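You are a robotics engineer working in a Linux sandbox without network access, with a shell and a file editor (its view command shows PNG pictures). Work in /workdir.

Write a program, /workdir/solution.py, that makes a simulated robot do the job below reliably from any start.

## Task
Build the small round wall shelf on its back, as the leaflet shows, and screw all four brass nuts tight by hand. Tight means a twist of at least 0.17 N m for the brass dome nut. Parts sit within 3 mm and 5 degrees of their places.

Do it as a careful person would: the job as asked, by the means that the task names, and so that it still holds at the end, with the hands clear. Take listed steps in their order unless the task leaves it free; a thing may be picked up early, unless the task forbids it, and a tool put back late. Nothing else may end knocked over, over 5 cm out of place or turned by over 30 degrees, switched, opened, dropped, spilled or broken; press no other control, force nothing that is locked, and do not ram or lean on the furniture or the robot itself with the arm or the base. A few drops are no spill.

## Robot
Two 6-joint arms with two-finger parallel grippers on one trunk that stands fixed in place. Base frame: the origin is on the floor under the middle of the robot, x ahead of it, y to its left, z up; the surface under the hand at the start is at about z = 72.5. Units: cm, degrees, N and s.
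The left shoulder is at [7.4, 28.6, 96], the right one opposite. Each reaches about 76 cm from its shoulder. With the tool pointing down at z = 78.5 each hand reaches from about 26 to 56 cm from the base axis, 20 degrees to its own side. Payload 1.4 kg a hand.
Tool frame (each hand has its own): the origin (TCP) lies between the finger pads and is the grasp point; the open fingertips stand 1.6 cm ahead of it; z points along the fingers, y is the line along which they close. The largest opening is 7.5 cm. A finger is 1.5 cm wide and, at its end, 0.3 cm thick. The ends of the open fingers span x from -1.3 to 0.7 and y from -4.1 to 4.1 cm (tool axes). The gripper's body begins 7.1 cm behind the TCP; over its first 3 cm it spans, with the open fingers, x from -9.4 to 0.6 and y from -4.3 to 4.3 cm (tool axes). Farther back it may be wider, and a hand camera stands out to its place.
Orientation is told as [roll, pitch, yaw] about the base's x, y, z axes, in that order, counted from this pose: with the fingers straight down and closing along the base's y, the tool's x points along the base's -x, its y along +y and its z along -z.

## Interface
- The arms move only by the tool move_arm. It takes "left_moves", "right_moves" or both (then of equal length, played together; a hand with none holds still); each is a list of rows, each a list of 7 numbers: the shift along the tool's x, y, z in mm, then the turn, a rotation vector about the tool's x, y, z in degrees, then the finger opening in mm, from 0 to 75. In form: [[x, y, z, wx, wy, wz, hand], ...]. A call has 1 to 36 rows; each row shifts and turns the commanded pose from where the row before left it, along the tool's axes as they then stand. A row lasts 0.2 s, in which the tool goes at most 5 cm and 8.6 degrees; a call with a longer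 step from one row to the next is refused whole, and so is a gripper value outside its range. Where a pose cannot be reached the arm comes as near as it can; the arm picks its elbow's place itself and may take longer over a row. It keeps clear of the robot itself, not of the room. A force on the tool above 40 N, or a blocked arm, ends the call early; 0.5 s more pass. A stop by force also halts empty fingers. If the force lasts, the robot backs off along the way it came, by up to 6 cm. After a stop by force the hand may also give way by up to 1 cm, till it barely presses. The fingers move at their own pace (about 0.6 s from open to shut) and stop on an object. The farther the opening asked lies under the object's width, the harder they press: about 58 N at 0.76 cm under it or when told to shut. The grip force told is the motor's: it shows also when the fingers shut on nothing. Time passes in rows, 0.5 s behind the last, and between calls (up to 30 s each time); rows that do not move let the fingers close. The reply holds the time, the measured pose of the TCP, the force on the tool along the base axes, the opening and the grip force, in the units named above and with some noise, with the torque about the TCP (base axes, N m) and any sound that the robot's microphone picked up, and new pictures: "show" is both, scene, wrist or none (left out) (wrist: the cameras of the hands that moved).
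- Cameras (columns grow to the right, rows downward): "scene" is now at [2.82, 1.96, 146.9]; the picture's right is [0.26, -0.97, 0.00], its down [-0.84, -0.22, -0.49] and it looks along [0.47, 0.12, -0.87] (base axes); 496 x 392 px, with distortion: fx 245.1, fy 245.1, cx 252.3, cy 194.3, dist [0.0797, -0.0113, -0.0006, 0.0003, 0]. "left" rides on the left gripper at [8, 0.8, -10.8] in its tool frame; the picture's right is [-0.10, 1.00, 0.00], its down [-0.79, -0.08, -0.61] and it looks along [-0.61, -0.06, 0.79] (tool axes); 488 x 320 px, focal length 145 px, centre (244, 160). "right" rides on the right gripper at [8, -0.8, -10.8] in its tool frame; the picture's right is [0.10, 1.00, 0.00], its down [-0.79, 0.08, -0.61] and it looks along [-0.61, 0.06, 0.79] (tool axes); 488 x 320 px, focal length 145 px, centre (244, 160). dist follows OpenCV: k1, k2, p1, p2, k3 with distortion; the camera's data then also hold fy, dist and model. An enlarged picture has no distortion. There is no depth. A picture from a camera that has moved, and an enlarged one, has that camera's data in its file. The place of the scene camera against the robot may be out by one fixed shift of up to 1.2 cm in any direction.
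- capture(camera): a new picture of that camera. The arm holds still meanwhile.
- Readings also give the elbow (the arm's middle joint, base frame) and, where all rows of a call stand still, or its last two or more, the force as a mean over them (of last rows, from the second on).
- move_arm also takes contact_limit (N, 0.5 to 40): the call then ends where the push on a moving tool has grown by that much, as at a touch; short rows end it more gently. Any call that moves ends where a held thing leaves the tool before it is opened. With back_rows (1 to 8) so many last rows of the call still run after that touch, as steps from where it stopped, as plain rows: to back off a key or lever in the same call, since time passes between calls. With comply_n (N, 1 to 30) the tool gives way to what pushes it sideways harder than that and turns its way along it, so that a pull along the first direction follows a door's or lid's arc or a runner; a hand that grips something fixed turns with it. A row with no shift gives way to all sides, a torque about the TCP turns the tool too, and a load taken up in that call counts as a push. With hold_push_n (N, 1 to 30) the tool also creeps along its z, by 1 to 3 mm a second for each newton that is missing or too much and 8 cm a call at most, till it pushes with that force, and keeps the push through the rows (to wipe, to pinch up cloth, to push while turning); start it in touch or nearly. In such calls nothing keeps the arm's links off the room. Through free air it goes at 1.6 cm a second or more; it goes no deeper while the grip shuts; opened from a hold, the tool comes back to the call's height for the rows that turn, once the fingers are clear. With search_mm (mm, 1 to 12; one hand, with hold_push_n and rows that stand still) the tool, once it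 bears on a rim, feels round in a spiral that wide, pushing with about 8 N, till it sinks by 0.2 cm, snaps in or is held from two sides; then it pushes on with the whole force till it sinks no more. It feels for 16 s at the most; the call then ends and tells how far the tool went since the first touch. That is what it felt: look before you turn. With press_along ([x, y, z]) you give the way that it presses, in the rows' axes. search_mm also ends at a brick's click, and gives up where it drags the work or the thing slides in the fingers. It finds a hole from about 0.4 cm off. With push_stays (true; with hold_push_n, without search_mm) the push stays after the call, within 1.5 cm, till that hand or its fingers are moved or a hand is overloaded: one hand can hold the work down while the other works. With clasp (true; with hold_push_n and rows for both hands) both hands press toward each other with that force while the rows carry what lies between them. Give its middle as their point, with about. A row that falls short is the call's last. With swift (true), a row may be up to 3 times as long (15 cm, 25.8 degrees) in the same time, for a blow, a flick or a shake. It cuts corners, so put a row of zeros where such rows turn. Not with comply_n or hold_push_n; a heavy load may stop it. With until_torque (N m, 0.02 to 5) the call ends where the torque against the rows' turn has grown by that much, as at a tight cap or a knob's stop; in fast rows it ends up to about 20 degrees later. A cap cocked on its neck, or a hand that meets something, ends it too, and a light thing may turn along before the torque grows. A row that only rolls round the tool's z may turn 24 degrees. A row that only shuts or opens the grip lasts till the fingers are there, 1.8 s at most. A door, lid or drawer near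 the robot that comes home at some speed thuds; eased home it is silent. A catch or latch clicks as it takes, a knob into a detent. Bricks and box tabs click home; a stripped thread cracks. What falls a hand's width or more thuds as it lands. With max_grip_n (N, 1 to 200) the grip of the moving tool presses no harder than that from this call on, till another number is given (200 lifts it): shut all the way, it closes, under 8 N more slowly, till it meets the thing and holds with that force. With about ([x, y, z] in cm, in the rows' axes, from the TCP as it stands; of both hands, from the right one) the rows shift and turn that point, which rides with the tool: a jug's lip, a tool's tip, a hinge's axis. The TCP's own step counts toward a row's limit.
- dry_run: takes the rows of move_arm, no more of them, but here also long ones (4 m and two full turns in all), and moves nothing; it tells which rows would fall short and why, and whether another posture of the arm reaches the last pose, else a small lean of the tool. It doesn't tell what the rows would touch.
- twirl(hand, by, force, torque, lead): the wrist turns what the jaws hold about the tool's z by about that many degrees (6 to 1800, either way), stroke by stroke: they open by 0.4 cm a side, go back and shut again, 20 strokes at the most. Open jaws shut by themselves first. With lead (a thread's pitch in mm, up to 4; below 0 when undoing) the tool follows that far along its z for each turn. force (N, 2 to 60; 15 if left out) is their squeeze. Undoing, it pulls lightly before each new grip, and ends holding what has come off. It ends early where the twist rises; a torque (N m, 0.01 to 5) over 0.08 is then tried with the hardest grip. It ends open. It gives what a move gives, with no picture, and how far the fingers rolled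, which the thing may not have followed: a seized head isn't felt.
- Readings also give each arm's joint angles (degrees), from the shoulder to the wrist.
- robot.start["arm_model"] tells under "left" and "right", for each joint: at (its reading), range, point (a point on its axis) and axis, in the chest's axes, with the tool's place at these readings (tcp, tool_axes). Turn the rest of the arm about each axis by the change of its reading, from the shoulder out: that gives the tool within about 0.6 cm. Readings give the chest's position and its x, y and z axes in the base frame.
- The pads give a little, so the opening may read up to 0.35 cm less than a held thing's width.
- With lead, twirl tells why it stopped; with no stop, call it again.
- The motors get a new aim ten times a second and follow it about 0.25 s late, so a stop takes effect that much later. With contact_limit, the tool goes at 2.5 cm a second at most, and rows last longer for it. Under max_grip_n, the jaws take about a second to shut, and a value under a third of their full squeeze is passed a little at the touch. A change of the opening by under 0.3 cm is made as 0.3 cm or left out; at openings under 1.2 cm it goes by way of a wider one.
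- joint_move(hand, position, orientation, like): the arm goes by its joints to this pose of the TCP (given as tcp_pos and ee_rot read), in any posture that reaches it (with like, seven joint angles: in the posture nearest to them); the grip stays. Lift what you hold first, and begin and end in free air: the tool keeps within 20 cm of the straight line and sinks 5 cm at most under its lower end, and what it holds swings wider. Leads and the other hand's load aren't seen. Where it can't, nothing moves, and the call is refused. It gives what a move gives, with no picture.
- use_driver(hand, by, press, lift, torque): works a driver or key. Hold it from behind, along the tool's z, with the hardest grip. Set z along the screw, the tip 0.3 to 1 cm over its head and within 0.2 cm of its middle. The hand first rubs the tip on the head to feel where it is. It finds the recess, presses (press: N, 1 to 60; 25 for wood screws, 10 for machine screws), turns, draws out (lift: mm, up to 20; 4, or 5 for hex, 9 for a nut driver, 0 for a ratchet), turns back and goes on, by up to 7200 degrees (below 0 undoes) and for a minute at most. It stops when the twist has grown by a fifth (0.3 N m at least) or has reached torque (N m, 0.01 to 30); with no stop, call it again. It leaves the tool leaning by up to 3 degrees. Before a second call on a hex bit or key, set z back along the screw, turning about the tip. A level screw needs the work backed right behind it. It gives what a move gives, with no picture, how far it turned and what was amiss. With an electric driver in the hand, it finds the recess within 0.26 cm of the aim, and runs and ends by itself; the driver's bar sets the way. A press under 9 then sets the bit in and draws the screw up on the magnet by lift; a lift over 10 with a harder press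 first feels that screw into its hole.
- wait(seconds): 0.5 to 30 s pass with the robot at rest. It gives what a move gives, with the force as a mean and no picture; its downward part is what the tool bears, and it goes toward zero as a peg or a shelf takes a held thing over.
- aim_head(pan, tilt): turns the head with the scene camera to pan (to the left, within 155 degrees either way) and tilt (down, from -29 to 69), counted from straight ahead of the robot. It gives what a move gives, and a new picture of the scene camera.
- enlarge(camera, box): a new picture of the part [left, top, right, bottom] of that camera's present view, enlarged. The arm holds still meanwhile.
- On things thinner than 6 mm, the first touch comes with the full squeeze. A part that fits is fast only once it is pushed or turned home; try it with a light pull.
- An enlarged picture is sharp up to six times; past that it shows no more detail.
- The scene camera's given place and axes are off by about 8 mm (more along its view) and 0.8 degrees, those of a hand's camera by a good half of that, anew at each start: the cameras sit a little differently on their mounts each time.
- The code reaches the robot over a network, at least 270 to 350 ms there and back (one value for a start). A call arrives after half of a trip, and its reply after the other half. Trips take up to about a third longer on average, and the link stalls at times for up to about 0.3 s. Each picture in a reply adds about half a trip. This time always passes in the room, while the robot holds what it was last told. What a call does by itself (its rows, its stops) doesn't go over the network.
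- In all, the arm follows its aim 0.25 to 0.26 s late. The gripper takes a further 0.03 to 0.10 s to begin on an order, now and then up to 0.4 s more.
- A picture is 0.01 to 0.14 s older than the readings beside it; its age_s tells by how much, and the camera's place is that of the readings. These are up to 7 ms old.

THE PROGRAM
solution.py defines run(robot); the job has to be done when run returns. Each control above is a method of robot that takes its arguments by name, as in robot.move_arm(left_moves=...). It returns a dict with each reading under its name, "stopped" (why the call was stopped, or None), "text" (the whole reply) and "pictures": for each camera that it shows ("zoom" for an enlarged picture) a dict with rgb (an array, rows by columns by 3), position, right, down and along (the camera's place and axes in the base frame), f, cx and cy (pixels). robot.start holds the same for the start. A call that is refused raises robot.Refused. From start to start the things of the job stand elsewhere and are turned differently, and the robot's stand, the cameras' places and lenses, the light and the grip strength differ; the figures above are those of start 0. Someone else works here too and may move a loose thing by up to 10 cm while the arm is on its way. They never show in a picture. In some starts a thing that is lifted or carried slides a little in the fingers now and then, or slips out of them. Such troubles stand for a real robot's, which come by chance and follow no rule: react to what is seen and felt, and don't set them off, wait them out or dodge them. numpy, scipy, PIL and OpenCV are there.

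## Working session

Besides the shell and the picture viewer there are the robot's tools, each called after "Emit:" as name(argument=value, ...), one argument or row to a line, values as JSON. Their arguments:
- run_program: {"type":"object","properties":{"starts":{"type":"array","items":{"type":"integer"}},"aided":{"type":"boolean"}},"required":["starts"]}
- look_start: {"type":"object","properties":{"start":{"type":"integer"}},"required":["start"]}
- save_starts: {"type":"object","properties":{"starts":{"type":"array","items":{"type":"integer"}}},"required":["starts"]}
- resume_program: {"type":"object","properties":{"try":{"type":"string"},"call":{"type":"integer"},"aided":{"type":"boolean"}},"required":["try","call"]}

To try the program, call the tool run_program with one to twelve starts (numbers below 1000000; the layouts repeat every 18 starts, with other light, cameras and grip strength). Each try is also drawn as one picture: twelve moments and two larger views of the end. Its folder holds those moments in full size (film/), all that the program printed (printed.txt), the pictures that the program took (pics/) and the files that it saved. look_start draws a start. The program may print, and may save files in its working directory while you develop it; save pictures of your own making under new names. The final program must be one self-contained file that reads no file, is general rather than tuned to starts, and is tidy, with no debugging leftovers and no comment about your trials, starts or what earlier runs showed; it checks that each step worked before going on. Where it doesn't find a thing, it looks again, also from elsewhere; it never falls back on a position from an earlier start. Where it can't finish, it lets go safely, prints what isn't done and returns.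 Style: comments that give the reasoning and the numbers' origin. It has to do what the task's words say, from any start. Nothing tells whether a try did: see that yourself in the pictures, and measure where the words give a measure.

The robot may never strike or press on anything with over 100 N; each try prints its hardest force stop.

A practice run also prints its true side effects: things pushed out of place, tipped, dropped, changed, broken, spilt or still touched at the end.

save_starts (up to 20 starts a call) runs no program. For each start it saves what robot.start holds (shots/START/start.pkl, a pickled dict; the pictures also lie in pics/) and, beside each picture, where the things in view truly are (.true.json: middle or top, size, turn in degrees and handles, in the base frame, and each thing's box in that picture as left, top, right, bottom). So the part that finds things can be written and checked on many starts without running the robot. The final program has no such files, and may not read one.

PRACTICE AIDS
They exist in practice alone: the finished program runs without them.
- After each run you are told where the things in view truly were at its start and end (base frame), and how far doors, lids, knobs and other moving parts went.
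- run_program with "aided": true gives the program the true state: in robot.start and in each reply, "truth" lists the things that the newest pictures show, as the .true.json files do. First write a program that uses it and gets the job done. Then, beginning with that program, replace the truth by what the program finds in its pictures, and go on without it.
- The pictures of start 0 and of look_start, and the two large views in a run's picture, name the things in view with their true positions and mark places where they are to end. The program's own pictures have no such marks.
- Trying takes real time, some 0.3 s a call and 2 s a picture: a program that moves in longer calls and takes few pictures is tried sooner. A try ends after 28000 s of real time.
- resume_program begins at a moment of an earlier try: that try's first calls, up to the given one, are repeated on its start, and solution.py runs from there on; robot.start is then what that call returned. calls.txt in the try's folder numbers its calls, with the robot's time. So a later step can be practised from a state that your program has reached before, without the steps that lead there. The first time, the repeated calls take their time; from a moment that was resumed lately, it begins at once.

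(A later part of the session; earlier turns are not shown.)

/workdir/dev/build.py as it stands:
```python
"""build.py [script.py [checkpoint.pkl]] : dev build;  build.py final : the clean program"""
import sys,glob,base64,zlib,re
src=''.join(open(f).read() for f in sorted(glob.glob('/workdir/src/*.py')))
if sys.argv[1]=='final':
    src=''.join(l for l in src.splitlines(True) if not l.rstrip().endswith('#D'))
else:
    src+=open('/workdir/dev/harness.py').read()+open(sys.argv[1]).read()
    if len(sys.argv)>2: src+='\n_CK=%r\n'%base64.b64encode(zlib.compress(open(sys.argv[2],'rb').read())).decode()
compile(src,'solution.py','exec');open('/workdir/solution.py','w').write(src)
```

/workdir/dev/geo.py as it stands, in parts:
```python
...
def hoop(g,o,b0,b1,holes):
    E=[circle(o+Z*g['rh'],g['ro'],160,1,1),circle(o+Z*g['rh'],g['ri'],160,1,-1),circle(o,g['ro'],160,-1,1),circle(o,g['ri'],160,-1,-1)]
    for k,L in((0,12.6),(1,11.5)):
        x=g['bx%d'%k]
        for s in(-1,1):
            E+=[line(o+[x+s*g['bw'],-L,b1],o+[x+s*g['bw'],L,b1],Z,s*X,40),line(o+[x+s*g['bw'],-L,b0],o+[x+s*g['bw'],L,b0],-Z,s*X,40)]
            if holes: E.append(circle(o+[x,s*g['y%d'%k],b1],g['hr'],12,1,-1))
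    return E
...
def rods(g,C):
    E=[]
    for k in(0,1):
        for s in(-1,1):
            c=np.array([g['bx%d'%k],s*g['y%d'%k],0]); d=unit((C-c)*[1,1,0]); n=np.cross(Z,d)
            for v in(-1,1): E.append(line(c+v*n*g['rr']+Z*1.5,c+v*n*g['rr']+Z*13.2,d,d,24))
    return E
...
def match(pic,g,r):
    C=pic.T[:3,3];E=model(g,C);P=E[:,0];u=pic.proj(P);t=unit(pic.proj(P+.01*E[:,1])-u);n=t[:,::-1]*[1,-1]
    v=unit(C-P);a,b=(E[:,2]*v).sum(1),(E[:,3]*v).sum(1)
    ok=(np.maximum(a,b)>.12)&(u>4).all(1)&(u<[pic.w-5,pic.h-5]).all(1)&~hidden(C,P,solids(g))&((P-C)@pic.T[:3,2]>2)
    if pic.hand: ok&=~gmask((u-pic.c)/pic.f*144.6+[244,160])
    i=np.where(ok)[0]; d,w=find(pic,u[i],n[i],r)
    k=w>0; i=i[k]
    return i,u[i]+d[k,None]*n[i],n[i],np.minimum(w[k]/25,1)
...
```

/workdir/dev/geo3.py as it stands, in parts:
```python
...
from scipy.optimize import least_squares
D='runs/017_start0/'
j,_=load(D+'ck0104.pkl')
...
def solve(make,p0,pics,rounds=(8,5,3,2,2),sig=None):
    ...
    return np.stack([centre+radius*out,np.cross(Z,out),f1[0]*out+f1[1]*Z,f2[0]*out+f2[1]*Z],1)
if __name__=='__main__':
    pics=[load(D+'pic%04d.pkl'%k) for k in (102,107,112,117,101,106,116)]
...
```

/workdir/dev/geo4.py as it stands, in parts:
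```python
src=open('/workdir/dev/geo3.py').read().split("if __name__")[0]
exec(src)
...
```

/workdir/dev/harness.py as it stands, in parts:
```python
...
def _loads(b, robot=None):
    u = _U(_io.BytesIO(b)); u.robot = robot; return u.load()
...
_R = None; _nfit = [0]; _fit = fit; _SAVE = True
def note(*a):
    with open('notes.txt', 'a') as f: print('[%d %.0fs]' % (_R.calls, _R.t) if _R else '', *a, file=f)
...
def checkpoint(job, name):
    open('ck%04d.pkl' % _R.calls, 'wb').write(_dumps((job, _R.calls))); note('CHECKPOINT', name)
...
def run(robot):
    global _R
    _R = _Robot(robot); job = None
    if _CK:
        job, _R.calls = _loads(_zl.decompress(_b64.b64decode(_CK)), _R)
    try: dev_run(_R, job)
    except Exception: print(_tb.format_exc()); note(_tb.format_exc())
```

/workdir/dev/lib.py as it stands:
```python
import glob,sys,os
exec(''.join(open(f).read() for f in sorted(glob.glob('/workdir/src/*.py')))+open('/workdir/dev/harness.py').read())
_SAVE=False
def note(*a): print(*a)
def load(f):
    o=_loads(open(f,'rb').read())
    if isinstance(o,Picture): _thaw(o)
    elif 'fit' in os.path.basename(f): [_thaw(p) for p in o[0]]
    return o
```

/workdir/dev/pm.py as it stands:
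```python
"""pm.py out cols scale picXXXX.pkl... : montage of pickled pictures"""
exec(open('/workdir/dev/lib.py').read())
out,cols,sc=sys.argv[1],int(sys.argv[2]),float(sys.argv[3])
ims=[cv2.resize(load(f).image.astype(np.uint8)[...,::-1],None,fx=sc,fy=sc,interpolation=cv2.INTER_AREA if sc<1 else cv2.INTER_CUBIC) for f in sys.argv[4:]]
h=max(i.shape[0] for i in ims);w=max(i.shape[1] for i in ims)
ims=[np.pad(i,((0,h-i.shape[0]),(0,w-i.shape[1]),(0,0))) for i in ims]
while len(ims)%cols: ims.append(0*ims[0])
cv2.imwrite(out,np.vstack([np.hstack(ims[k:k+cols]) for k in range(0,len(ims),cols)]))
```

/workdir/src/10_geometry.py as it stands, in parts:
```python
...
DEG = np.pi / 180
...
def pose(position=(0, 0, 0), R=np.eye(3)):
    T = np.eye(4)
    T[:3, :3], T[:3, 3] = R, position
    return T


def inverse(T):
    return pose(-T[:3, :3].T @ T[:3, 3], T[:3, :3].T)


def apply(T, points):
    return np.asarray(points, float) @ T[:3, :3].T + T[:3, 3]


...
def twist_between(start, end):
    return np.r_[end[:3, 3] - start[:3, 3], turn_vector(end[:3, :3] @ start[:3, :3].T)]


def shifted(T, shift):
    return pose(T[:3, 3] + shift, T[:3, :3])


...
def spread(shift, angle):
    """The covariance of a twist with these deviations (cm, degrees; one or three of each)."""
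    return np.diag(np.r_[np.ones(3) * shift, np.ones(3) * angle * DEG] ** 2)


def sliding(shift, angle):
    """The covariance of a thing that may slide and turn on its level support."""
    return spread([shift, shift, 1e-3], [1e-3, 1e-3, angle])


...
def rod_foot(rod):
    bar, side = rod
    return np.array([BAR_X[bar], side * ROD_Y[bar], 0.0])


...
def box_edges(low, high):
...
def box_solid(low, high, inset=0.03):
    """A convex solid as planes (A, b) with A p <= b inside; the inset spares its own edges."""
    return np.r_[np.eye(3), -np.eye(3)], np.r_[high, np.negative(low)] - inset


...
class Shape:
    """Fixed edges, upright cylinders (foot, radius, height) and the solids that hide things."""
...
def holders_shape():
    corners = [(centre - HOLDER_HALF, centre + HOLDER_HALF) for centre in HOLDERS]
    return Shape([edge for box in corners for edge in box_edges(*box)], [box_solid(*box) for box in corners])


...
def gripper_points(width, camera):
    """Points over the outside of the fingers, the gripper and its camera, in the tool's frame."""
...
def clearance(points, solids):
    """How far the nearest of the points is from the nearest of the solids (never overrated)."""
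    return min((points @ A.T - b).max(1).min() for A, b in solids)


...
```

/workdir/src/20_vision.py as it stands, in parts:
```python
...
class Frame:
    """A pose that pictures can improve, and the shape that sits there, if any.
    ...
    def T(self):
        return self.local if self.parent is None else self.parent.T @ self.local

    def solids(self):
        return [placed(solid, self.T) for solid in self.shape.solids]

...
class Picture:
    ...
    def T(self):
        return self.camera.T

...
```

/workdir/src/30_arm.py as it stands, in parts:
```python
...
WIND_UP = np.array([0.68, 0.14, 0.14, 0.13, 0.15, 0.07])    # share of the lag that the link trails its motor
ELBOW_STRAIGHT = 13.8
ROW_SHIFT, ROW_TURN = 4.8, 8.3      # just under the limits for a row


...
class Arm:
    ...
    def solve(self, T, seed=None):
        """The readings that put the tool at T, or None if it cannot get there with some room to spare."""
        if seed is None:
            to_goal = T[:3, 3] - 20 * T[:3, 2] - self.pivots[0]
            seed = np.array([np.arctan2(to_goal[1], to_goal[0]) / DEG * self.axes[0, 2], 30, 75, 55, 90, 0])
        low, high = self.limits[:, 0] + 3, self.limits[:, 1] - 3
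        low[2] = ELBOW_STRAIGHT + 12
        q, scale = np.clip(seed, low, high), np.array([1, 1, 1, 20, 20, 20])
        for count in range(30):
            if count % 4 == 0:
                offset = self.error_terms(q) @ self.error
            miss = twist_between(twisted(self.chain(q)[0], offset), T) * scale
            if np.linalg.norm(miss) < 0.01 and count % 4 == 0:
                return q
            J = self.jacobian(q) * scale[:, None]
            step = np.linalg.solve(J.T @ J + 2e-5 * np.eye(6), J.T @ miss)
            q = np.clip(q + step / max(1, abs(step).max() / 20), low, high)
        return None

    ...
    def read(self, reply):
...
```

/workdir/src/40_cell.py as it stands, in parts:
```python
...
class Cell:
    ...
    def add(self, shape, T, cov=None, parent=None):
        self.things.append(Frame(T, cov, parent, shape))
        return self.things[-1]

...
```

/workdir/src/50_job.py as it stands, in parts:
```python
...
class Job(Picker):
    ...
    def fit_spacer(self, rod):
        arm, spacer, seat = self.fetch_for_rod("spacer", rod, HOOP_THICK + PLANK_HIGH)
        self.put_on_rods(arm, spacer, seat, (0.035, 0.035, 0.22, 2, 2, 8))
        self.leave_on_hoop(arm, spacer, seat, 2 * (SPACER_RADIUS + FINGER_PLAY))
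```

```bash
cd /workdir; python3 - <<'E'
p='src/30_arm.py'; s=open(p).read()
s=s.replace('''        if seed is None:
            to_goal = T[:3, 3] - 20 * T[:3, 2] - self.pivots[0]
            seed''','''        to_goal = apply(T, WRIST) - self.pivots[0]
        if np.linalg.norm(to_goal) > WRIST_REACH:
            return None
        if seed is None:
            seed''')
s=s.replace('''ELBOW_STRAIGHT = 13.8
''','''ELBOW_STRAIGHT = 13.8
WRIST, WRIST_REACH = np.array([-4.4, 0, -20]), 60   # the wrist in the tool's frame, and a bound on its reach
''')
open(p,'w').write(s)
p='dev/harness.py'; s=open(p).read()
a=s.index('    if _CK:'); b=s.index('    try: dev_run')
s=s[:a]+'''    if _CK:
        def dist(c): return sum(abs(a.q - np.array(robot.start[a.side + '_joint angles'])[a.JOINTS]).sum() for a in c[0].arms)
        job, _R.calls = min((_loads(open(f, 'rb').read(), _R) for f in _CK), key=dist); note('RESUMED %.2f' % dist((job, 0)))
        if 'upgrade' in globals(): upgrade(job)
'''+s[b:]
open(p,'w').write(s)
p='dev/build.py'; s=open(p).read()
s=s.replace('''src+='\\n_CK=%r\\n'%base64.b64encode(zlib.compress(open(sys.argv[2],'rb').read())).decode()''','''src+='\\n_CK=%r\\n'%['/workdir/'+f for f in sys.argv[2:]]''')
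open(p,'w').write(s)
E
cat > dev/s2.py <<'E'
def upgrade(j):
    if not hasattr(j,'holders'): j.holders=j.add(holders_shape(),np.eye(4),parent=j.board); j.loose=[]; j.failures=[]
def dev_run(robot, j):
    for rod in ((0,-1),(1,-1),(0,1),(1,1)):
        j.fit_spacer(rod); checkpoint(j, 'spacer %s' % (rod,))
E
python3 dev/build.py dev/s2.py runs/016_start0/ck0099.pkl runs/016_start1/ck0127.pkl runs/016_start11/ck0115.pkl runs/016_start16/ck0112.pkl
```

```text
(no output)
```

Emit:
resume_program(
  try="016_start0",
  call=99,
)

```text
start 0: the program ran to its end; ended at 845 s after 292 calls; force stops 0; side effects: none; picture: runs/018_start0/film.png
truly, at the start (base frame, cm): front hoop middle [45.5, 43.0, 75.6], turned -90.0 degrees; long drilled plank middle [45.5, -18.5, 78.4], turned 180.0 degrees; short drilled plank middle [45.5, -12.0, 78.4], turned 180.0 degrees; white spacer middle [32.6, -21.6, 73.9], turned 126.0 degrees; white spacer middle [55.9, -26.4, 73.9], turned 21.0 degrees; white spacer middle [61.1, -24.9, 73.9], turned -155.0 degrees; white spacer middle [46.6, -22.1, 73.9], turned 16.0 degrees; brass dome nut middle [37.8, -23.6, 74.2], turned 25.0 degrees; brass dome nut middle [42.0, -30.5, 74.2], turned 90.0 degrees; brass dome nut middle [49.0, -30.5, 74.2], turned 90.0 degrees; brass dome nut middle [56.0, -30.5, 74.2], turned 90.0 degrees; back hoop middle [45.5, 9.0, 80.2], turned -90.0 degrees; hoop shelf job board middle [45.5, 13.0, 74.0], turned -90.0 degrees
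truly, at the end (base frame, cm): front hoop middle [45.5, 43.0, 75.6], turned -90.0 degrees; long drilled plank middle [50.7, 9.0, 79.3], turned -89.0 degrees; short drilled plank middle [38.6, 8.8, 79.3], turned -89.0 degrees; white spacer middle [38.8, -0.6, 84.8], turned 153.0 degrees; white spacer middle [50.9, -2.2, 84.8], turned 52.0 degrees; white spacer middle [50.5, 20.2, 84.8], turned -71.0 degrees; white spacer middle [46.6, -22.1, 73.9], turned 16.0 degrees; brass dome nut middle [37.8, -23.6, 74.2], turned 25.0 degrees; brass dome nut middle [42.0, -30.5, 74.2], turned 90.0 degrees; brass dome nut middle [49.0, -30.5, 74.2], turned 90.0 degrees; brass dome nut middle [56.0, -30.5, 74.2], turned 90.0 degrees; hoop shelf job board middle [45.5, 13.0, 74.0], turned -90.0 degrees; back hoop middle [45.7, 8.9, 80.2], turned -89.0 degrees
Traceback (most recent call last):
  File "solution.py", line 1749, in run
    try: dev_run(_R, job)
         ~~~~~~~^^^^^^^^^
  File "solution.py", line 1755, in dev_run
    j.fit_spacer(rod); checkpoint(j, 'spacer %s' % (rod,))
    ~~~~~~~~~~~~^^^^^
  File "solution.py", line 1668, in fit_spacer
    arm, spacer, seat = self.fetch_for_rod("spacer", rod, HOOP_THICK + PLANK_HIGH)
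                        ~~~~~~~~~~~~~~~~~~^^^^^^^^^^^^^^^^^^^^^^^^^^^^^^^^^^^^^^^^
  File "solution.py", line 1662, in fetch_for_rod
    grip = self.fetch(arm, kind, {lean: cost for lean, (cost, _) in stances.items()})
  File "solution.py", line 1499, in fetch
    raise Trouble(f"no {kind} could be picked up")
<run_path>.Trouble: no spacer could be picked up
```

```bash
cd /workdir; cat runs/018_start0/notes.txt | grep -v -e 'step ' -e ' fit0' -e '  settle' | cut -c1-200 | head -90
```

```text
[99 170s] RESUMED 1.06
[99 170s] stances right (0, -1) {20: (2, 32), 25: (2, 32), 30: (5, 32), 35: (8, 32), 40: (10, 32), 45: (12, 32)}
[100 170s] loose n0.92(55.5,-31.2) n0.90(48.6,-31.2) n0.87(41.7,-31.3) s0.84(60.8,-25.5) s0.83(55.6,-27.0) s0.83(46.4,-22.8) n0.83(37.4,-24.3) s0.80(32.2,-22.2)
[100 170s] travel right [ 4.43 51.9  69.13 40.54 90.59  0.4 ] room 2.5 14
[102 176s] loose n0.92(55.7,-31.2) s0.81(61.0,-25.4) s0.81(55.7,-27.0) n0.90(48.6,-31.2) n0.87(41.7,-31.3) s0.83(46.4,-22.8) n0.83(37.4,-24.3) s0.80(32.2,-22.2)
[102 176s] identify spacer 0.92 tilt 0 [ 55.55 -27.    73.9 ] [-0. -0.  1.]
[102 176s] direct right yaw 3 lean 20 cost 2
[102 176s] travel right [ 4.4  49.59 80.89 26.36 90.76  0.38] room 3.3 6
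[109 189s] width 1.4
[110 189s] in hand [ 0.16 -0.01  1.4 ] height 0.06 tilt 0.3
[111 192s] travel right [32.9  46.05 55.02 52.88 90.32  0.62] room 2.6 17
[124 212s] pre [ 0.04  0.02 -0.08 -0.52  0.68 -0.69] bias [ 0.01 -0.01 -0.49  0.23 -0.05 -0.12]
[127 215s] DIP [-0.03  1.64 -0.   -0.29 -0.05  0.04] rel [-0.04 -0.04 -0.87  0.3  -0.06  0.66]
[131 219s] rel [ 0.18  0.03 -0.05  0.11 -0.    0.37] hoop [45.16  8.38 73.41] -0.06797474729344453
[133 224s] CHECKPOINT spacer (0, -1)
[133 224s] stances right (1, -1) {5: (8, 42), 10: (5, 42), 15: (2, 42), 20: (0, 42), 25: (2, 42), 30: (5, 42), 35: (8, 42), 40: (10, 42), 45: (12, 42)}
[134 224s] loose n0.90(37.6,-24.3) s0.79(32.2,-22.2) n0.92(55.7,-31.2) s0.81(61.0,-25.4) n0.90(48.6,-31.2) n0.87(41.7,-31.3) s0.83(46.4,-22.8)
[134 224s] travel right [ 18.55   9.03 137.87  14.76  90.66   1.27] room 3.1 20
[136 231s] loose s0.81(32.3,-22.0) n0.58(36.8,-24.3) n0.92(55.7,-31.2) s0.81(61.0,-25.4) n0.90(48.6,-31.2) n0.87(41.7,-31.3) s0.83(46.4,-22.8)
[136 231s] identify spacer 0.96 tilt 0 [ 32.24 -22.08  73.9 ] [-0. -0.  1.]
[136 231s] direct right yaw 17 lean 20 cost 0
[136 231s] travel right [ 18.73  11.13 145.21   0.49  90.78   1.49] room 2.0 5
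[142 243s] width 1.4
[143 243s] in hand [ 0.23 -0.    1.51] height 0.00 tilt 0.4
[144 246s] travel right [43.46 23.92 90.64 38.63 90.07  0.97] room 2.6 15
[158 265s] pre [-0.03  0.04 -0.15  0.26  1.15  0.42] bias [-0.05 -0.12  0.13 -0.   -0.14 -0.14]
[161 269s] DIP [ 0.02  2.    0.06 -0.29 -0.18  0.02] rel [-0.02 -0.07 -0.83 -0.72 -0.46 -0.42]
[165 273s] rel [-0.   -0.04  0.04  0.11 -0.2  -0.08] hoop [45.14  8.36 73.41] 0.005025433597829007
[167 278s] CHECKPOINT spacer (1, -1)
[167 278s] stances left (0, 1) {5: (15, -13), 10: (5, -13), 15: (2, -13), 20: (0, -13), 25: (2, -13), 30: (5, -13), 35: (8, -13), 40: (10, -13), 45: (12, -13)}
[168 278s] loose n0.58(36.8,-24.3) n0.92(55.7,-31.2) s0.81(61.0,-25.4) n0.90(48.6,-31.2) n0.87(41.7,-31.3) s0.83(46.4,-22.8)
[168 278s] travel right [-57.7  19.   82.   77.   90.  -17. ] room 2.8 20
[169 286s] travel left [52.57 70.92 42.85 21.23 89.99  0.  ] room 3.9 29
[172 297s] loose n0.73(39.5,-25.8) n0.58(36.8,-24.3) n0.92(55.7,-31.2) s0.81(61.0,-25.4) n0.87(41.7,-31.3)
[173 297s] loose n0.92(41.7,-31.3) n0.88(37.6,-24.3) n0.92(55.7,-31.2) s0.81(61.0,-25.4)
[173 297s] travel left [-57.7  19.   82.   77.   90.  -17. ] room 4.1 30
[175 311s] travel right [ 5.67 71.56 31.08 58.76 90.62  0.37] room 2.5 15
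[177 316s] loose s0.81(61.3,-25.4) n0.66(56.3,-31.2) n0.92(41.7,-31.3) n0.88(37.6,-24.3)
[177 316s] identify spacer 0.90 tilt 0 [ 61.07 -25.48  73.9 ] [ 0. -0.  1.]
[177 316s] relay right yaw 5 lean 20 cost 5 to [30.67 -5.05 73.4 ] [ 0.24  0.24 -0.94]
[177 316s] travel right [ 5.61 63.63 53.44 39.39 90.7   0.41] room 2.8 7
[187 334s] width 1.36
[188 334s] in hand [0.29 0.01 1.51] height -0.08 tilt 0.2
[189 337s] travel right [ 47.39  24.   124.94   7.34  90.38   1.48] room 3.0 27
[196 353s] loose n0.96(55.5,-31.2) s0.59(53.1,-33.5) s0.50(53.9,-35.3) s0.48(53.0,-32.1) n0.92(41.7,-31.3) n0.88(37.6,-24.3) s1.00(30.7,-5.0)
[196 353s] travel right [-57.7  19.   82.   77.   90.  -17. ] room 2.5 20
[197 361s] travel left [54.86 38.63 93.45 32.91 89.99 -0.  ] room 2.6 23
[200 370s] loose s0.91(30.4,-4.9) s0.72(36.4,-1.3) s0.62(39.3,-7.2) s0.53(30.1,-10.4) s0.50(38.1,-6.4) n0.96(55.5,-31.2) s0.59(53.1,-33.5) s0.50(53.9,-35.3) s0.48(53.0,-32.1) n0.92(41.7,-31.3) n0.88(3
[200 370s] identify spacer 0.79 tilt 0 [30.51 -5.19 73.89] [-0. -0.  1.]
[200 370s] direct left yaw -55 lean 20 cost 0
[200 370s] travel left [ 56.8   35.7  103.95  15.62  90.39   3.78] room 2.6 18
[209 389s] width 1.44
[210 389s] in hand [0.15 0.01 1.5 ] height -0.02 tilt 0.2
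[211 392s] travel left [12.98 25.73 87.25 39.35 89.14  2.59] room 2.6 19
[226 415s] pre [ 0.04 -0.05 -0.04  0.41  1.16 -0.21] bias [-0.02 -0.34  0.2  -0.36  0.41 -0.2 ]
[229 419s] DIP [ 0.01  1.72  0.2  -0.25 -0.   -0.03] rel [-0.12  0.07 -0.79 -0.22 -0.39  0.09]
[233 423s] rel [ 0.06  0.03  0.03 -0.14 -0.05  0.13] hoop [45.42  8.41 73.42] 0.6501879702254623
[235 428s] CHECKPOINT spacer (0, 1)
[235 428s] stances left (1, 1) {0: (10, -21), 5: (8, -21), 10: (5, -21), 15: (2, -21), 20: (0, -21), 25: (2, -21), 30: (5, -21), 35: (8, -21), 40: (10, -21), 45: (12, -21)}
[236 428s] loose n0.92(55.5,-31.2) n0.88(48.6,-31.2) n0.87(41.7,-31.3) s0.82(46.4,-22.8) n0.81(37.4,-24.3) s0.60(37.0,-1.6) s0.62(39.3,-7.2) s0.50(38.1,-6.4)
[236 428s] travel left [ 49.38  50.36  69.92  40.07  83.06 -26.36] room 2.6 19
[238 435s] loose n0.92(55.5,-31.2) n0.88(48.6,-31.2) n0.87(41.7,-31.3) s0.82(46.4,-22.8) n0.81(37.4,-24.3) s0.60(37.0,-1.6) s0.62(39.3,-7.2) s0.50(38.1,-6.4)
[238 435s] identify spacer 0.00 tilt 0 [39.28 -7.28 73.9 ] [0. 0. 1.]
[239 435s] loose n0.92(48.6,-31.2) n0.91(55.5,-31.2) n0.87(41.7,-31.3) s0.83(46.4,-22.8) n0.82(37.6,-24.3) s0.75(36.9,-1.6) s0.62(39.3,-7.2) s0.50(38.1,-6.4)
[239 435s] travel left [38.83 55.72 53.06 66.8  90.55 54.71] room 2.6 24
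[241 444s] loose n0.92(48.6,-31.2) n0.91(55.5,-31.2) n0.87(41.7,-31.3) s0.83(46.4,-22.8) n0.82(37.6,-24.3) s0.75(36.9,-1.6) s0.62(39.3,-7.2) s0.50(38.1,-6.4)
[241 444s] identify spacer 0.18 tilt 35 [37.07 -2.58 74.31] [ 0.48 -0.33  0.82]
[242 444s] loose n0.94(55.5,-31.2) n0.91(48.6,-31.2) n0.87(41.7,-31.3) n0.84(37.6,-24.3) s0.82(46.4,-22.8) s0.78(36.9,-1.9) s0.62(39.3,-7.2) s0.50(38.1,-6.4)
[242 444s] travel left [-57.7  19.   82.   77.   90.  -17. ] room 2.7 23
[244 454s] loose n0.93(55.5,-31.2) n0.90(48.6,-31.2) n0.87(41.7,-31.3) s0.83(46.3,-22.6) n0.81(37.4,-24.3) s0.78(36.9,-1.9) s0.62(39.3,-7.2) s0.50(38.1,-6.4)
[245 454s] loose n0.74(49.5,36.3) n0.73(49.5,48.3) n0.62(37.5,36.2) n0.62(37.5,48.3) n0.93(55.5,-31.2) n0.90(48.6,-31.2) n0.87(41.7,-31.3) s0.83(46.3,-22.6) n0.81(37.4,-24.3) s0.78(36.9,-1.9) s0.62(39
[246 454s] loose n0.74(49.5,36.3) n0.73(49.5,48.3) n0.62(37.5,36.3) n0.62(37.5,48.3) n0.49(36.8,18.9) n0.93(55.5,-31.2) n0.90(48.6,-31.2) n0.87(41.7,-31.3) s0.83(46.3,-22.6) n0.81(37.4,-24.3) s0.78(36
[247 454s] loose s0.86(28.8,17.6) s0.65(34.9,23.9) s0.63(48.7,25.8) s0.59(31.1,20.6) s0.57(25.4,18.4) s0.55(34.4,22.5) n0.51(36.8,18.9) n0.74(49.5,36.3) n0.73(49.5,48.3) n0.62(37.5,36.3) n0.62(37.5,48
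[248 454s] loose n0.92(55.5,-31.2) n0.91(48.6,-31.2) n0.87(41.7,-31.3) n0.83(37.4,-24.3) s0.81(46.4,-22.8) s0.86(28.8,17.6) s0.65(34.9,23.9) s0.63(48.7,25.8) s0.59(31.1,20.6) s0.57(25.4,18.4) s0.55(34
[248 454s] travel left [ 30.12   3.8  142.44  14.62  83.57 -25.88] room 2.9 20
[250 466s] loose s0.80(30.1,18.8) s0.53(34.9,23.9) s0.52(28.9,23.5) n0.92(55.5,-31.2) n0.91(48.6,-31.2) n0.87(41.7,-31.3) n0.83(37.4,-24.3) s0.81(46.4,-22.8) s0.63(48.7,25.8) n0.51(36.8,18.9) n0.74(49
[250 466s] identify spacer 0.18 tilt 90 [28.62 18.4  74.2 ] [ 0.99 -0.15 -0.  ]
[251 466s] loose n0.91(48.6,-31.2) n0.91(55.5,-31.2) n0.90(41.7,-31.3) n0.85(37.4,-24.3) s0.82(46.4,-22.8) s0.80(30.1,18.8) s0.53(34.9,23.9) s0.52(28.9,23.5) s0.63(48.7,25.8) n0.51(36.8,18.9) n0.74(49
[251 466s] travel left [  5.55  36.13  96.55  33.84  77.51 -58.19] room 2.6 19
[253 475s] loose n0.91(48.6,-31.2) n0.91(55.5,-31.2) n0.90(41.7,-31.3) n0.85(37.4,-24.3) s0.82(46.4,-22.8) s0.80(30.1,18.8) s0.53(34.9,23.9) s0.52(28.9,23.5) s0.63(48.7,25.8) n0.51(36.8,18.9) n0.74(49
[253 475s] identify spacer 0.21 tilt 90 [48.52 25.88 74.2 ] [-0.08  1.   -0.  ]
[254 475s] loose n0.92(55.5,-31.2) n0.90(48.6,-31.2) n0.87(41.7,-31.3) s0.83(46.4,-22.8) n0.82(37.4,-24.3) s0.56(36.9,-1.6) s0.80(30.1,18.8) s0.53(34.9,23.9) s0.52(28.9,23.5) s0.63(48.7,25.8) n0.51(36
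[254 475s] travel left [ 12.23  10.86 135.27  15.25  83.33 -27.3 ] room 2.9 18
[256 483s] loose s0.71(28.9,25.3) n0.92(55.5,-31.2) n0.90(48.6,-31.2) n0.87(41.7,-31.3) s0.83(46.4,-22.8) n0.82(37.4,-24.3) s0.56(36.9,-1.6) s0.63(48.7,25.8) n0.51(36.8,18.9) n0.74(49.5,36.3) n0.73(49
[257 483s] loose n0.93(55.5,-31.2) n0.91(48.6,-31.2) n0.89(41.7,-31.3) n0.83(37.4,-24.3) s0.83(46.4,-22.8) s0.71(28.9,25.3) s0.56(36.9,-1.6) s0.63(48.7,25.8) n0.51(36.8,18.9) n0.74(49.5,36.3) n0.73(49
[257 483s] travel left [ 12.2   -1.67 149.07  13.9   83.51 -27.43] room 2.7 11
[259 489s] loose s0.81(28.7,25.3) s0.71(29.0,29.5) s0.70(28.7,32.2) s0.61(25.5,28.9) n0.59(33.5,18.2) s0.57(28.9,30.8) n0.93(55.5,-31.2) n0.91(48.6,-31.2) n0.89(41.7,-31.3) n0.83(37.4,-24.3) s0.83(46.
[259 489s] identify spacer 0.14 tilt 90 [28.46 25.01 74.21] [1. 0. 0.]
[260 489s] loose n0.93(55.5,-31.2) n0.91(48.6,-31.2) n0.88(41.7,-31.3) n0.84(37.4,-24.3) s0.83(46.4,-22.8) s0.81(28.7,25.3) s0.71(29.0,29.5) s0.70(28.7,32.2) s0.61(25.5,28.9) n0.59(33.5,18.2) s0.57(28
[260 489s] travel left [  1.08  10.92 135.98  27.62  91.14   1.19] room 4.9 15
```

```bash
cd /workdir/runs/018_start0; python3 ../../dev/pm.py /workdir/pics/m.png 3 0.85 pic0171.pkl pic0172.pkl pic0200.pkl pic0238.pkl pic0247.pkl pic0250.pkl 2>&1 | tail -1; ls pic017*; grep -A1 -E '^#(19[0-5]|20[1-9]|21[0-2]) ' calls.log | grep -v '^--' | cut -c1-100 | head -5; python3 - <<'E'
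import re
t=open('calls.log').read().split('\n#')
for c in t:
    n=re.match(r'#?(\d+) (\w+)',c)
    if n and n[2]=='move_arm' and 189<=int(n[1])<=232:
        side='left' if 'left_moves' in c else 'right'
        print(n[1],side,*[re.search(side+'_'+k+r': (.*)',c)[1] for k in ('tcp_pos','wrist_force')],end=' | ')
E
```

```text
FileNotFoundError: [Errno 2] No such file or directory: 'pic0171.pkl'
pic0172.pkl
pic0173.pkl
pic0177.pkl
pic0179.pkl
#190 move_arm {'right_moves': 32}
t: 344.6
#191 enlarge {'camera': 'right', 'box': [128, 50, 367, 206]}
2.04 times; it has an f, cx and cy of its own
#192 move_arm {'right_moves': 8}
189 right [61.05, -24.78, 77.3] [9.3, 1.1, -1.4] | 190 right [30.56, -3.75, 78.31] [-2.1, -1.7, -1.4] | 192 right [30.78, -3.39, 76.93] [-4.5, -3.9, 5.2] | 193 right [30.86, -3.46, 76.97] [-1.7, -1.1, -0.1] | 194 right [30.79, -3.35, 77.0] [-1.1, -0.4, -1.0] | 195 right [31.01, -3.1, 80.47] [-1.0, -0.4, 0.5] | 197 right [22.05, -58.23, 97.83] [0.1, -1.0, 0.8] | 198 left [30.25, -4.87, 80.64] [0.7, -1.0, 2.3] | 199 left [30.29, -4.86, 80.69] [-1.7, 1.2, 0.4] | 201 left [29.99, -6.71, 79.01] [1.1, 0.2, -0.5] | 203 left [29.25, -6.94, 78.67] [0.3, -1.3, -0.9] | 204 left [29.57, -7.08, 78.77] [-0.6, 1.2, -0.9] | 205 left [30.12, -6.96, 76.99] [0.8, -0.4, -0.1] | 207 left [29.93, -6.84, 76.66] [-0.3, -1.6, -0.3] | 208 left [29.77, -6.89, 76.57] [-2.1, -0.6, -1.0] | 209 left [29.8, -6.88, 76.58] [0.0, 0.1, 0.2] | 211 left [29.88, -6.93, 79.17] [0.8, -2.8, -1.2] | 212 left [50.49, 19.59, 92.68] [0.9, 0.3, -0.3] | 216 left [51.51, 18.49, 93.5] [4.7, -1.6, 1.3] | 217 left [50.34, 19.8, 91.74] [-4.2, 0.4, -1.7] | 218 left [50.12, 19.65, 90.56] [1.9, -0.3, 1.0] | 219 left [50.17, 19.68, 90.59] [2.3, -0.8, 1.1] | 220 left [50.31, 19.58, 90.63] [0.6, -0.7, -0.3] |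 221 left [50.22, 19.59, 90.61] [2.0, 0.3, -0.3] | 222 left [50.17, 19.63, 90.59] [0.3, 0.7, -0.3] | 223 left [50.17, 19.61, 90.6] [1.5, 0.1, 0.8] | 224 left [50.19, 19.63, 90.61] [0.8, -0.3, 0.0] | 227 left [50.01, 19.67, 89.22] [-2.3, -0.2, 0.0] | 230 left [50.15, 19.6, 87.28] [-2.3, 1.1, 0.6] | 
```

```bash
cd /workdir/runs/018_start0; python3 ../../dev/pm.py /workdir/pics/m.png 3 0.85 pic0172.pkl pic0191.pkl pic0200.pkl pic0238.pkl pic0247.pkl pic0250.pkl; grep -E '^\[(17[0-2]|19[0-9]|20[0-3]) ' notes.txt | grep fit0 | cut -c1-190
```

```text
[172 297s] fit0172_020 0.3s 0.55/172 0.14/346 | [-1.48  0.25 -3.39  5.68  2.73  1.79]
[172 297s] fit0172_021 0.3s 0.56/172 0.12/350 | [-1.7   0.39 -3.29  5.9   2.69  2.32]
[172 297s] fit0172_022 0.3s 0.25/144 | [-18.45 -13.08  -5.02  -3.87   4.13 -15.2 ]
[191 345s] fit0191_030 0.2s 0.73/532 0.67/393 0.67/55 0.97/32 0.79/131 0.96/57 | [-0.07 -0.03 -0.07 -0.12  0.15  0.03] [ 0.01 -0.   -0.02 -0.02  0.02  0.01]
[200 370s] fit0200_031 0.2s 0.83/237 0.35/140 0.82/57 | [ 0.41  1.81 -1.11  4.25  2.2  -2.12]
[200 370s] fit0200_032 0.0s 0.79/78 | [ 0.04 -0.19 -0.01  0.   -0.03 -0.  ]
[202 376s] fit0202_033 0.1s 0.78/170 0.50/184 0.94/31 0.29/7 0.77/78 | [ 0.25  0.14 -0.05  0.29  0.69  0.06] [-0.01 -0.05 -0.02  0.01 -0.02 -0.  ]
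```

View /workdir/pics/m.png

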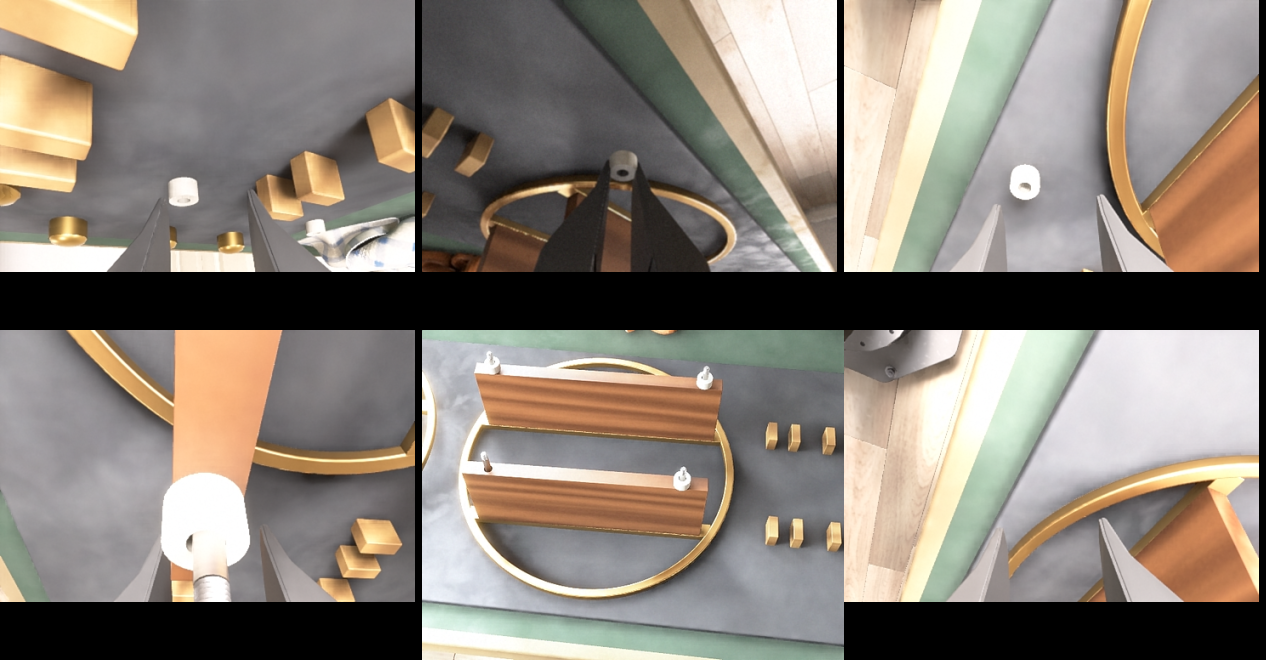

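```bash
cd /workdir; cat > dev/t1.py <<'E'
exec(open('/workdir/dev/lib.py').read())
D='runs/018_start0/'
j,_=load(D+'ck0167.pkl')
for k in (168,191,200,202,213,214,215,236,247):
    f=D+'pic%04d.pkl'%k
    if not os.path.exists(f): continue
    p=load(f); h=j.hoop; T=h.local; h.cov=sliding(.3,1)
    hand=p.camera.parent is not None
    if hand: p.camera.parent.cov=spread(.2,.4)
    bs=[h,j.holders,j.board,*j.planks]
    r=_fit([p],bs,[h]+([p.camera.parent] if hand else []),j.things)
    print(k,hand,[('%.2f/%d'%r[b]) for b in bs],twist_between(T,h.local)/[1,1,1,DEG,DEG,DEG],np.sqrt(np.diag(h.cov))[[0,1,5]]/[1,1,DEG]); h.local=T
E
python3 dev/t1.py; python3 dev/pm.py pics/m.png 2 1.3 runs/018_start0/pic0246.pkl runs/018_start0/pic0245.pkl
```

```text
168 False ['0.85/124', '0.40/118', '0.95/232', '0.00/0', '0.83/64'] [-0.03  0.02 -0.    0.   -0.    0.14] [0.06 0.03 0.3 ]
191 True ['0.77/537', '0.90/131', '0.69/396', '0.84/55', '0.71/28'] [ 0.03  0.12 -0.    0.    0.   -0.44] [0.03 0.02 0.24]
200 True ['0.10/215', '0.06/47', '0.40/215', '0.00/0', '0.17/60'] [-0.32 -0.36  0.   -0.   -0.    1.92] [0.1  0.13 0.5 ]
202 True ['0.85/169', '0.71/7', '0.73/184', '0.00/0', '1.00/31'] [ 0.04  0.01  0.   -0.   -0.    1.  ] [0.05 0.13 0.17]
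213 True ['0.90/148', '0.00/0', '0.79/152', '0.93/132', '0.00/0'] [ 0.35  0.17  0.   -0.   -0.    0.8 ] [0.03 0.17 0.15]
214 False ['0.99/123', '0.00/0', '0.27/156', '0.99/233', '0.00/0'] [ 0.3   0.03  0.   -0.    0.    0.76] [0.01 0.02 0.09]
215 True ['0.94/512', '0.87/211', '0.75/158', '0.97/413', '1.00/92'] [ 0.35  0.16  0.   -0.   -0.    0.65] [0.04 0.05 0.11]
236 False ['0.86/213', '0.73/450', '0.92/472', '0.96/78', '0.96/67'] [ 0.27  0.02  0.   -0.    0.    0.89] [0.03 0.01 0.14]
247 False ['0.93/1035', '0.72/344', '0.91/488', '0.93/366', '0.93/376'] [ 0.27  0.02  0.   -0.    0.    0.93] [0.01 0.01 0.05]
```

View /workdir/pics/m.png

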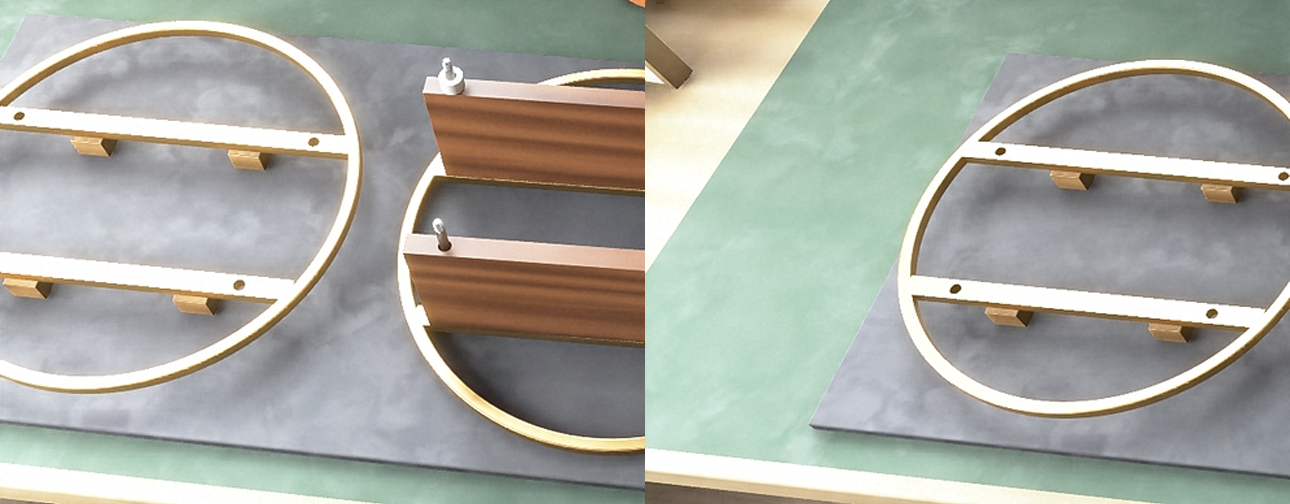

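```bash
cd /workdir; cat > dev/t1.py <<'E'
src=open('/workdir/dev/geo3.py').read().split("if __name__")[0].replace("runs/017_start0/","runs/018_start0/").replace('ck0104','ck0235')
exec(src)
p=load(D+'pic0191.pkl'); T=shifted(p.camera.parent.T,[0.2,0.36,-1.4])
j0,_=load(D+'ck0167.pkl')
print(T[:3,3])
g=np.stack(np.meshgrid(np.linspace(-9.4,.6,21),np.linspace(-5,5,21),np.linspace(-11,-7.1,9)),-1).reshape(-1,3)
for name,sol in (('plank',j0.planks[1].solids()),('rod',j0.rods[(1,-1)].solids())):
    print(name,clearance(apply(T,g),sol),clearance(apply(T,gripper_points(1.6,j0.right.camera.local)),sol))
print(apply(inverse(T),apply(j0.hoop.T,[rod_foot((1,-1))+13.6*Z,[-7.7,-11.9,10.82],[-6.3,-11.9,10.82]])))
pics=[load(D+'pic%04d.pkl'%k) for k in (245,246)]
def make(q):
    lo,hi=np.array([-q[3],-q[4],0]),np.array([q[3],q[4],1.77])
    bl=[Frame(j.board.T@pose([x+q[0],30+q[1]+s*q[2],0]),shape=Shape(box_edges(lo,hi),[box_solid(lo,hi)])) for x in (5,-7) for s in (-1,1)]
    return [bl+[j.front]]*2
p=solve(make,np.array([0,0,6,1,1.]),pics,(6,4,3,2,2),np.ones(5)); print(p, apply(inverse(j.board.T),j.front.T[:3,3]))
E
python3 dev/t1.py
```

```text
board [45.23 12.51 73.4 ] -0.18842827308134377 hoop [45.42  8.41 73.42]
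[30.78 -5.27 76.27]
plank 1.2719191746931955 1.9270644970240767
rod 1.4904452528688559 1.5302192112539288
[[-11.37  -2.17  -7.33]
 [ -8.31  -3.45  -5.45]
 [ -9.26  -4.43  -5.11]]
rms 0.24122961870458928 2770
[-0.1  -0.02  6.    1.1   1.17] [ 0.04 30.03  1.75]
```

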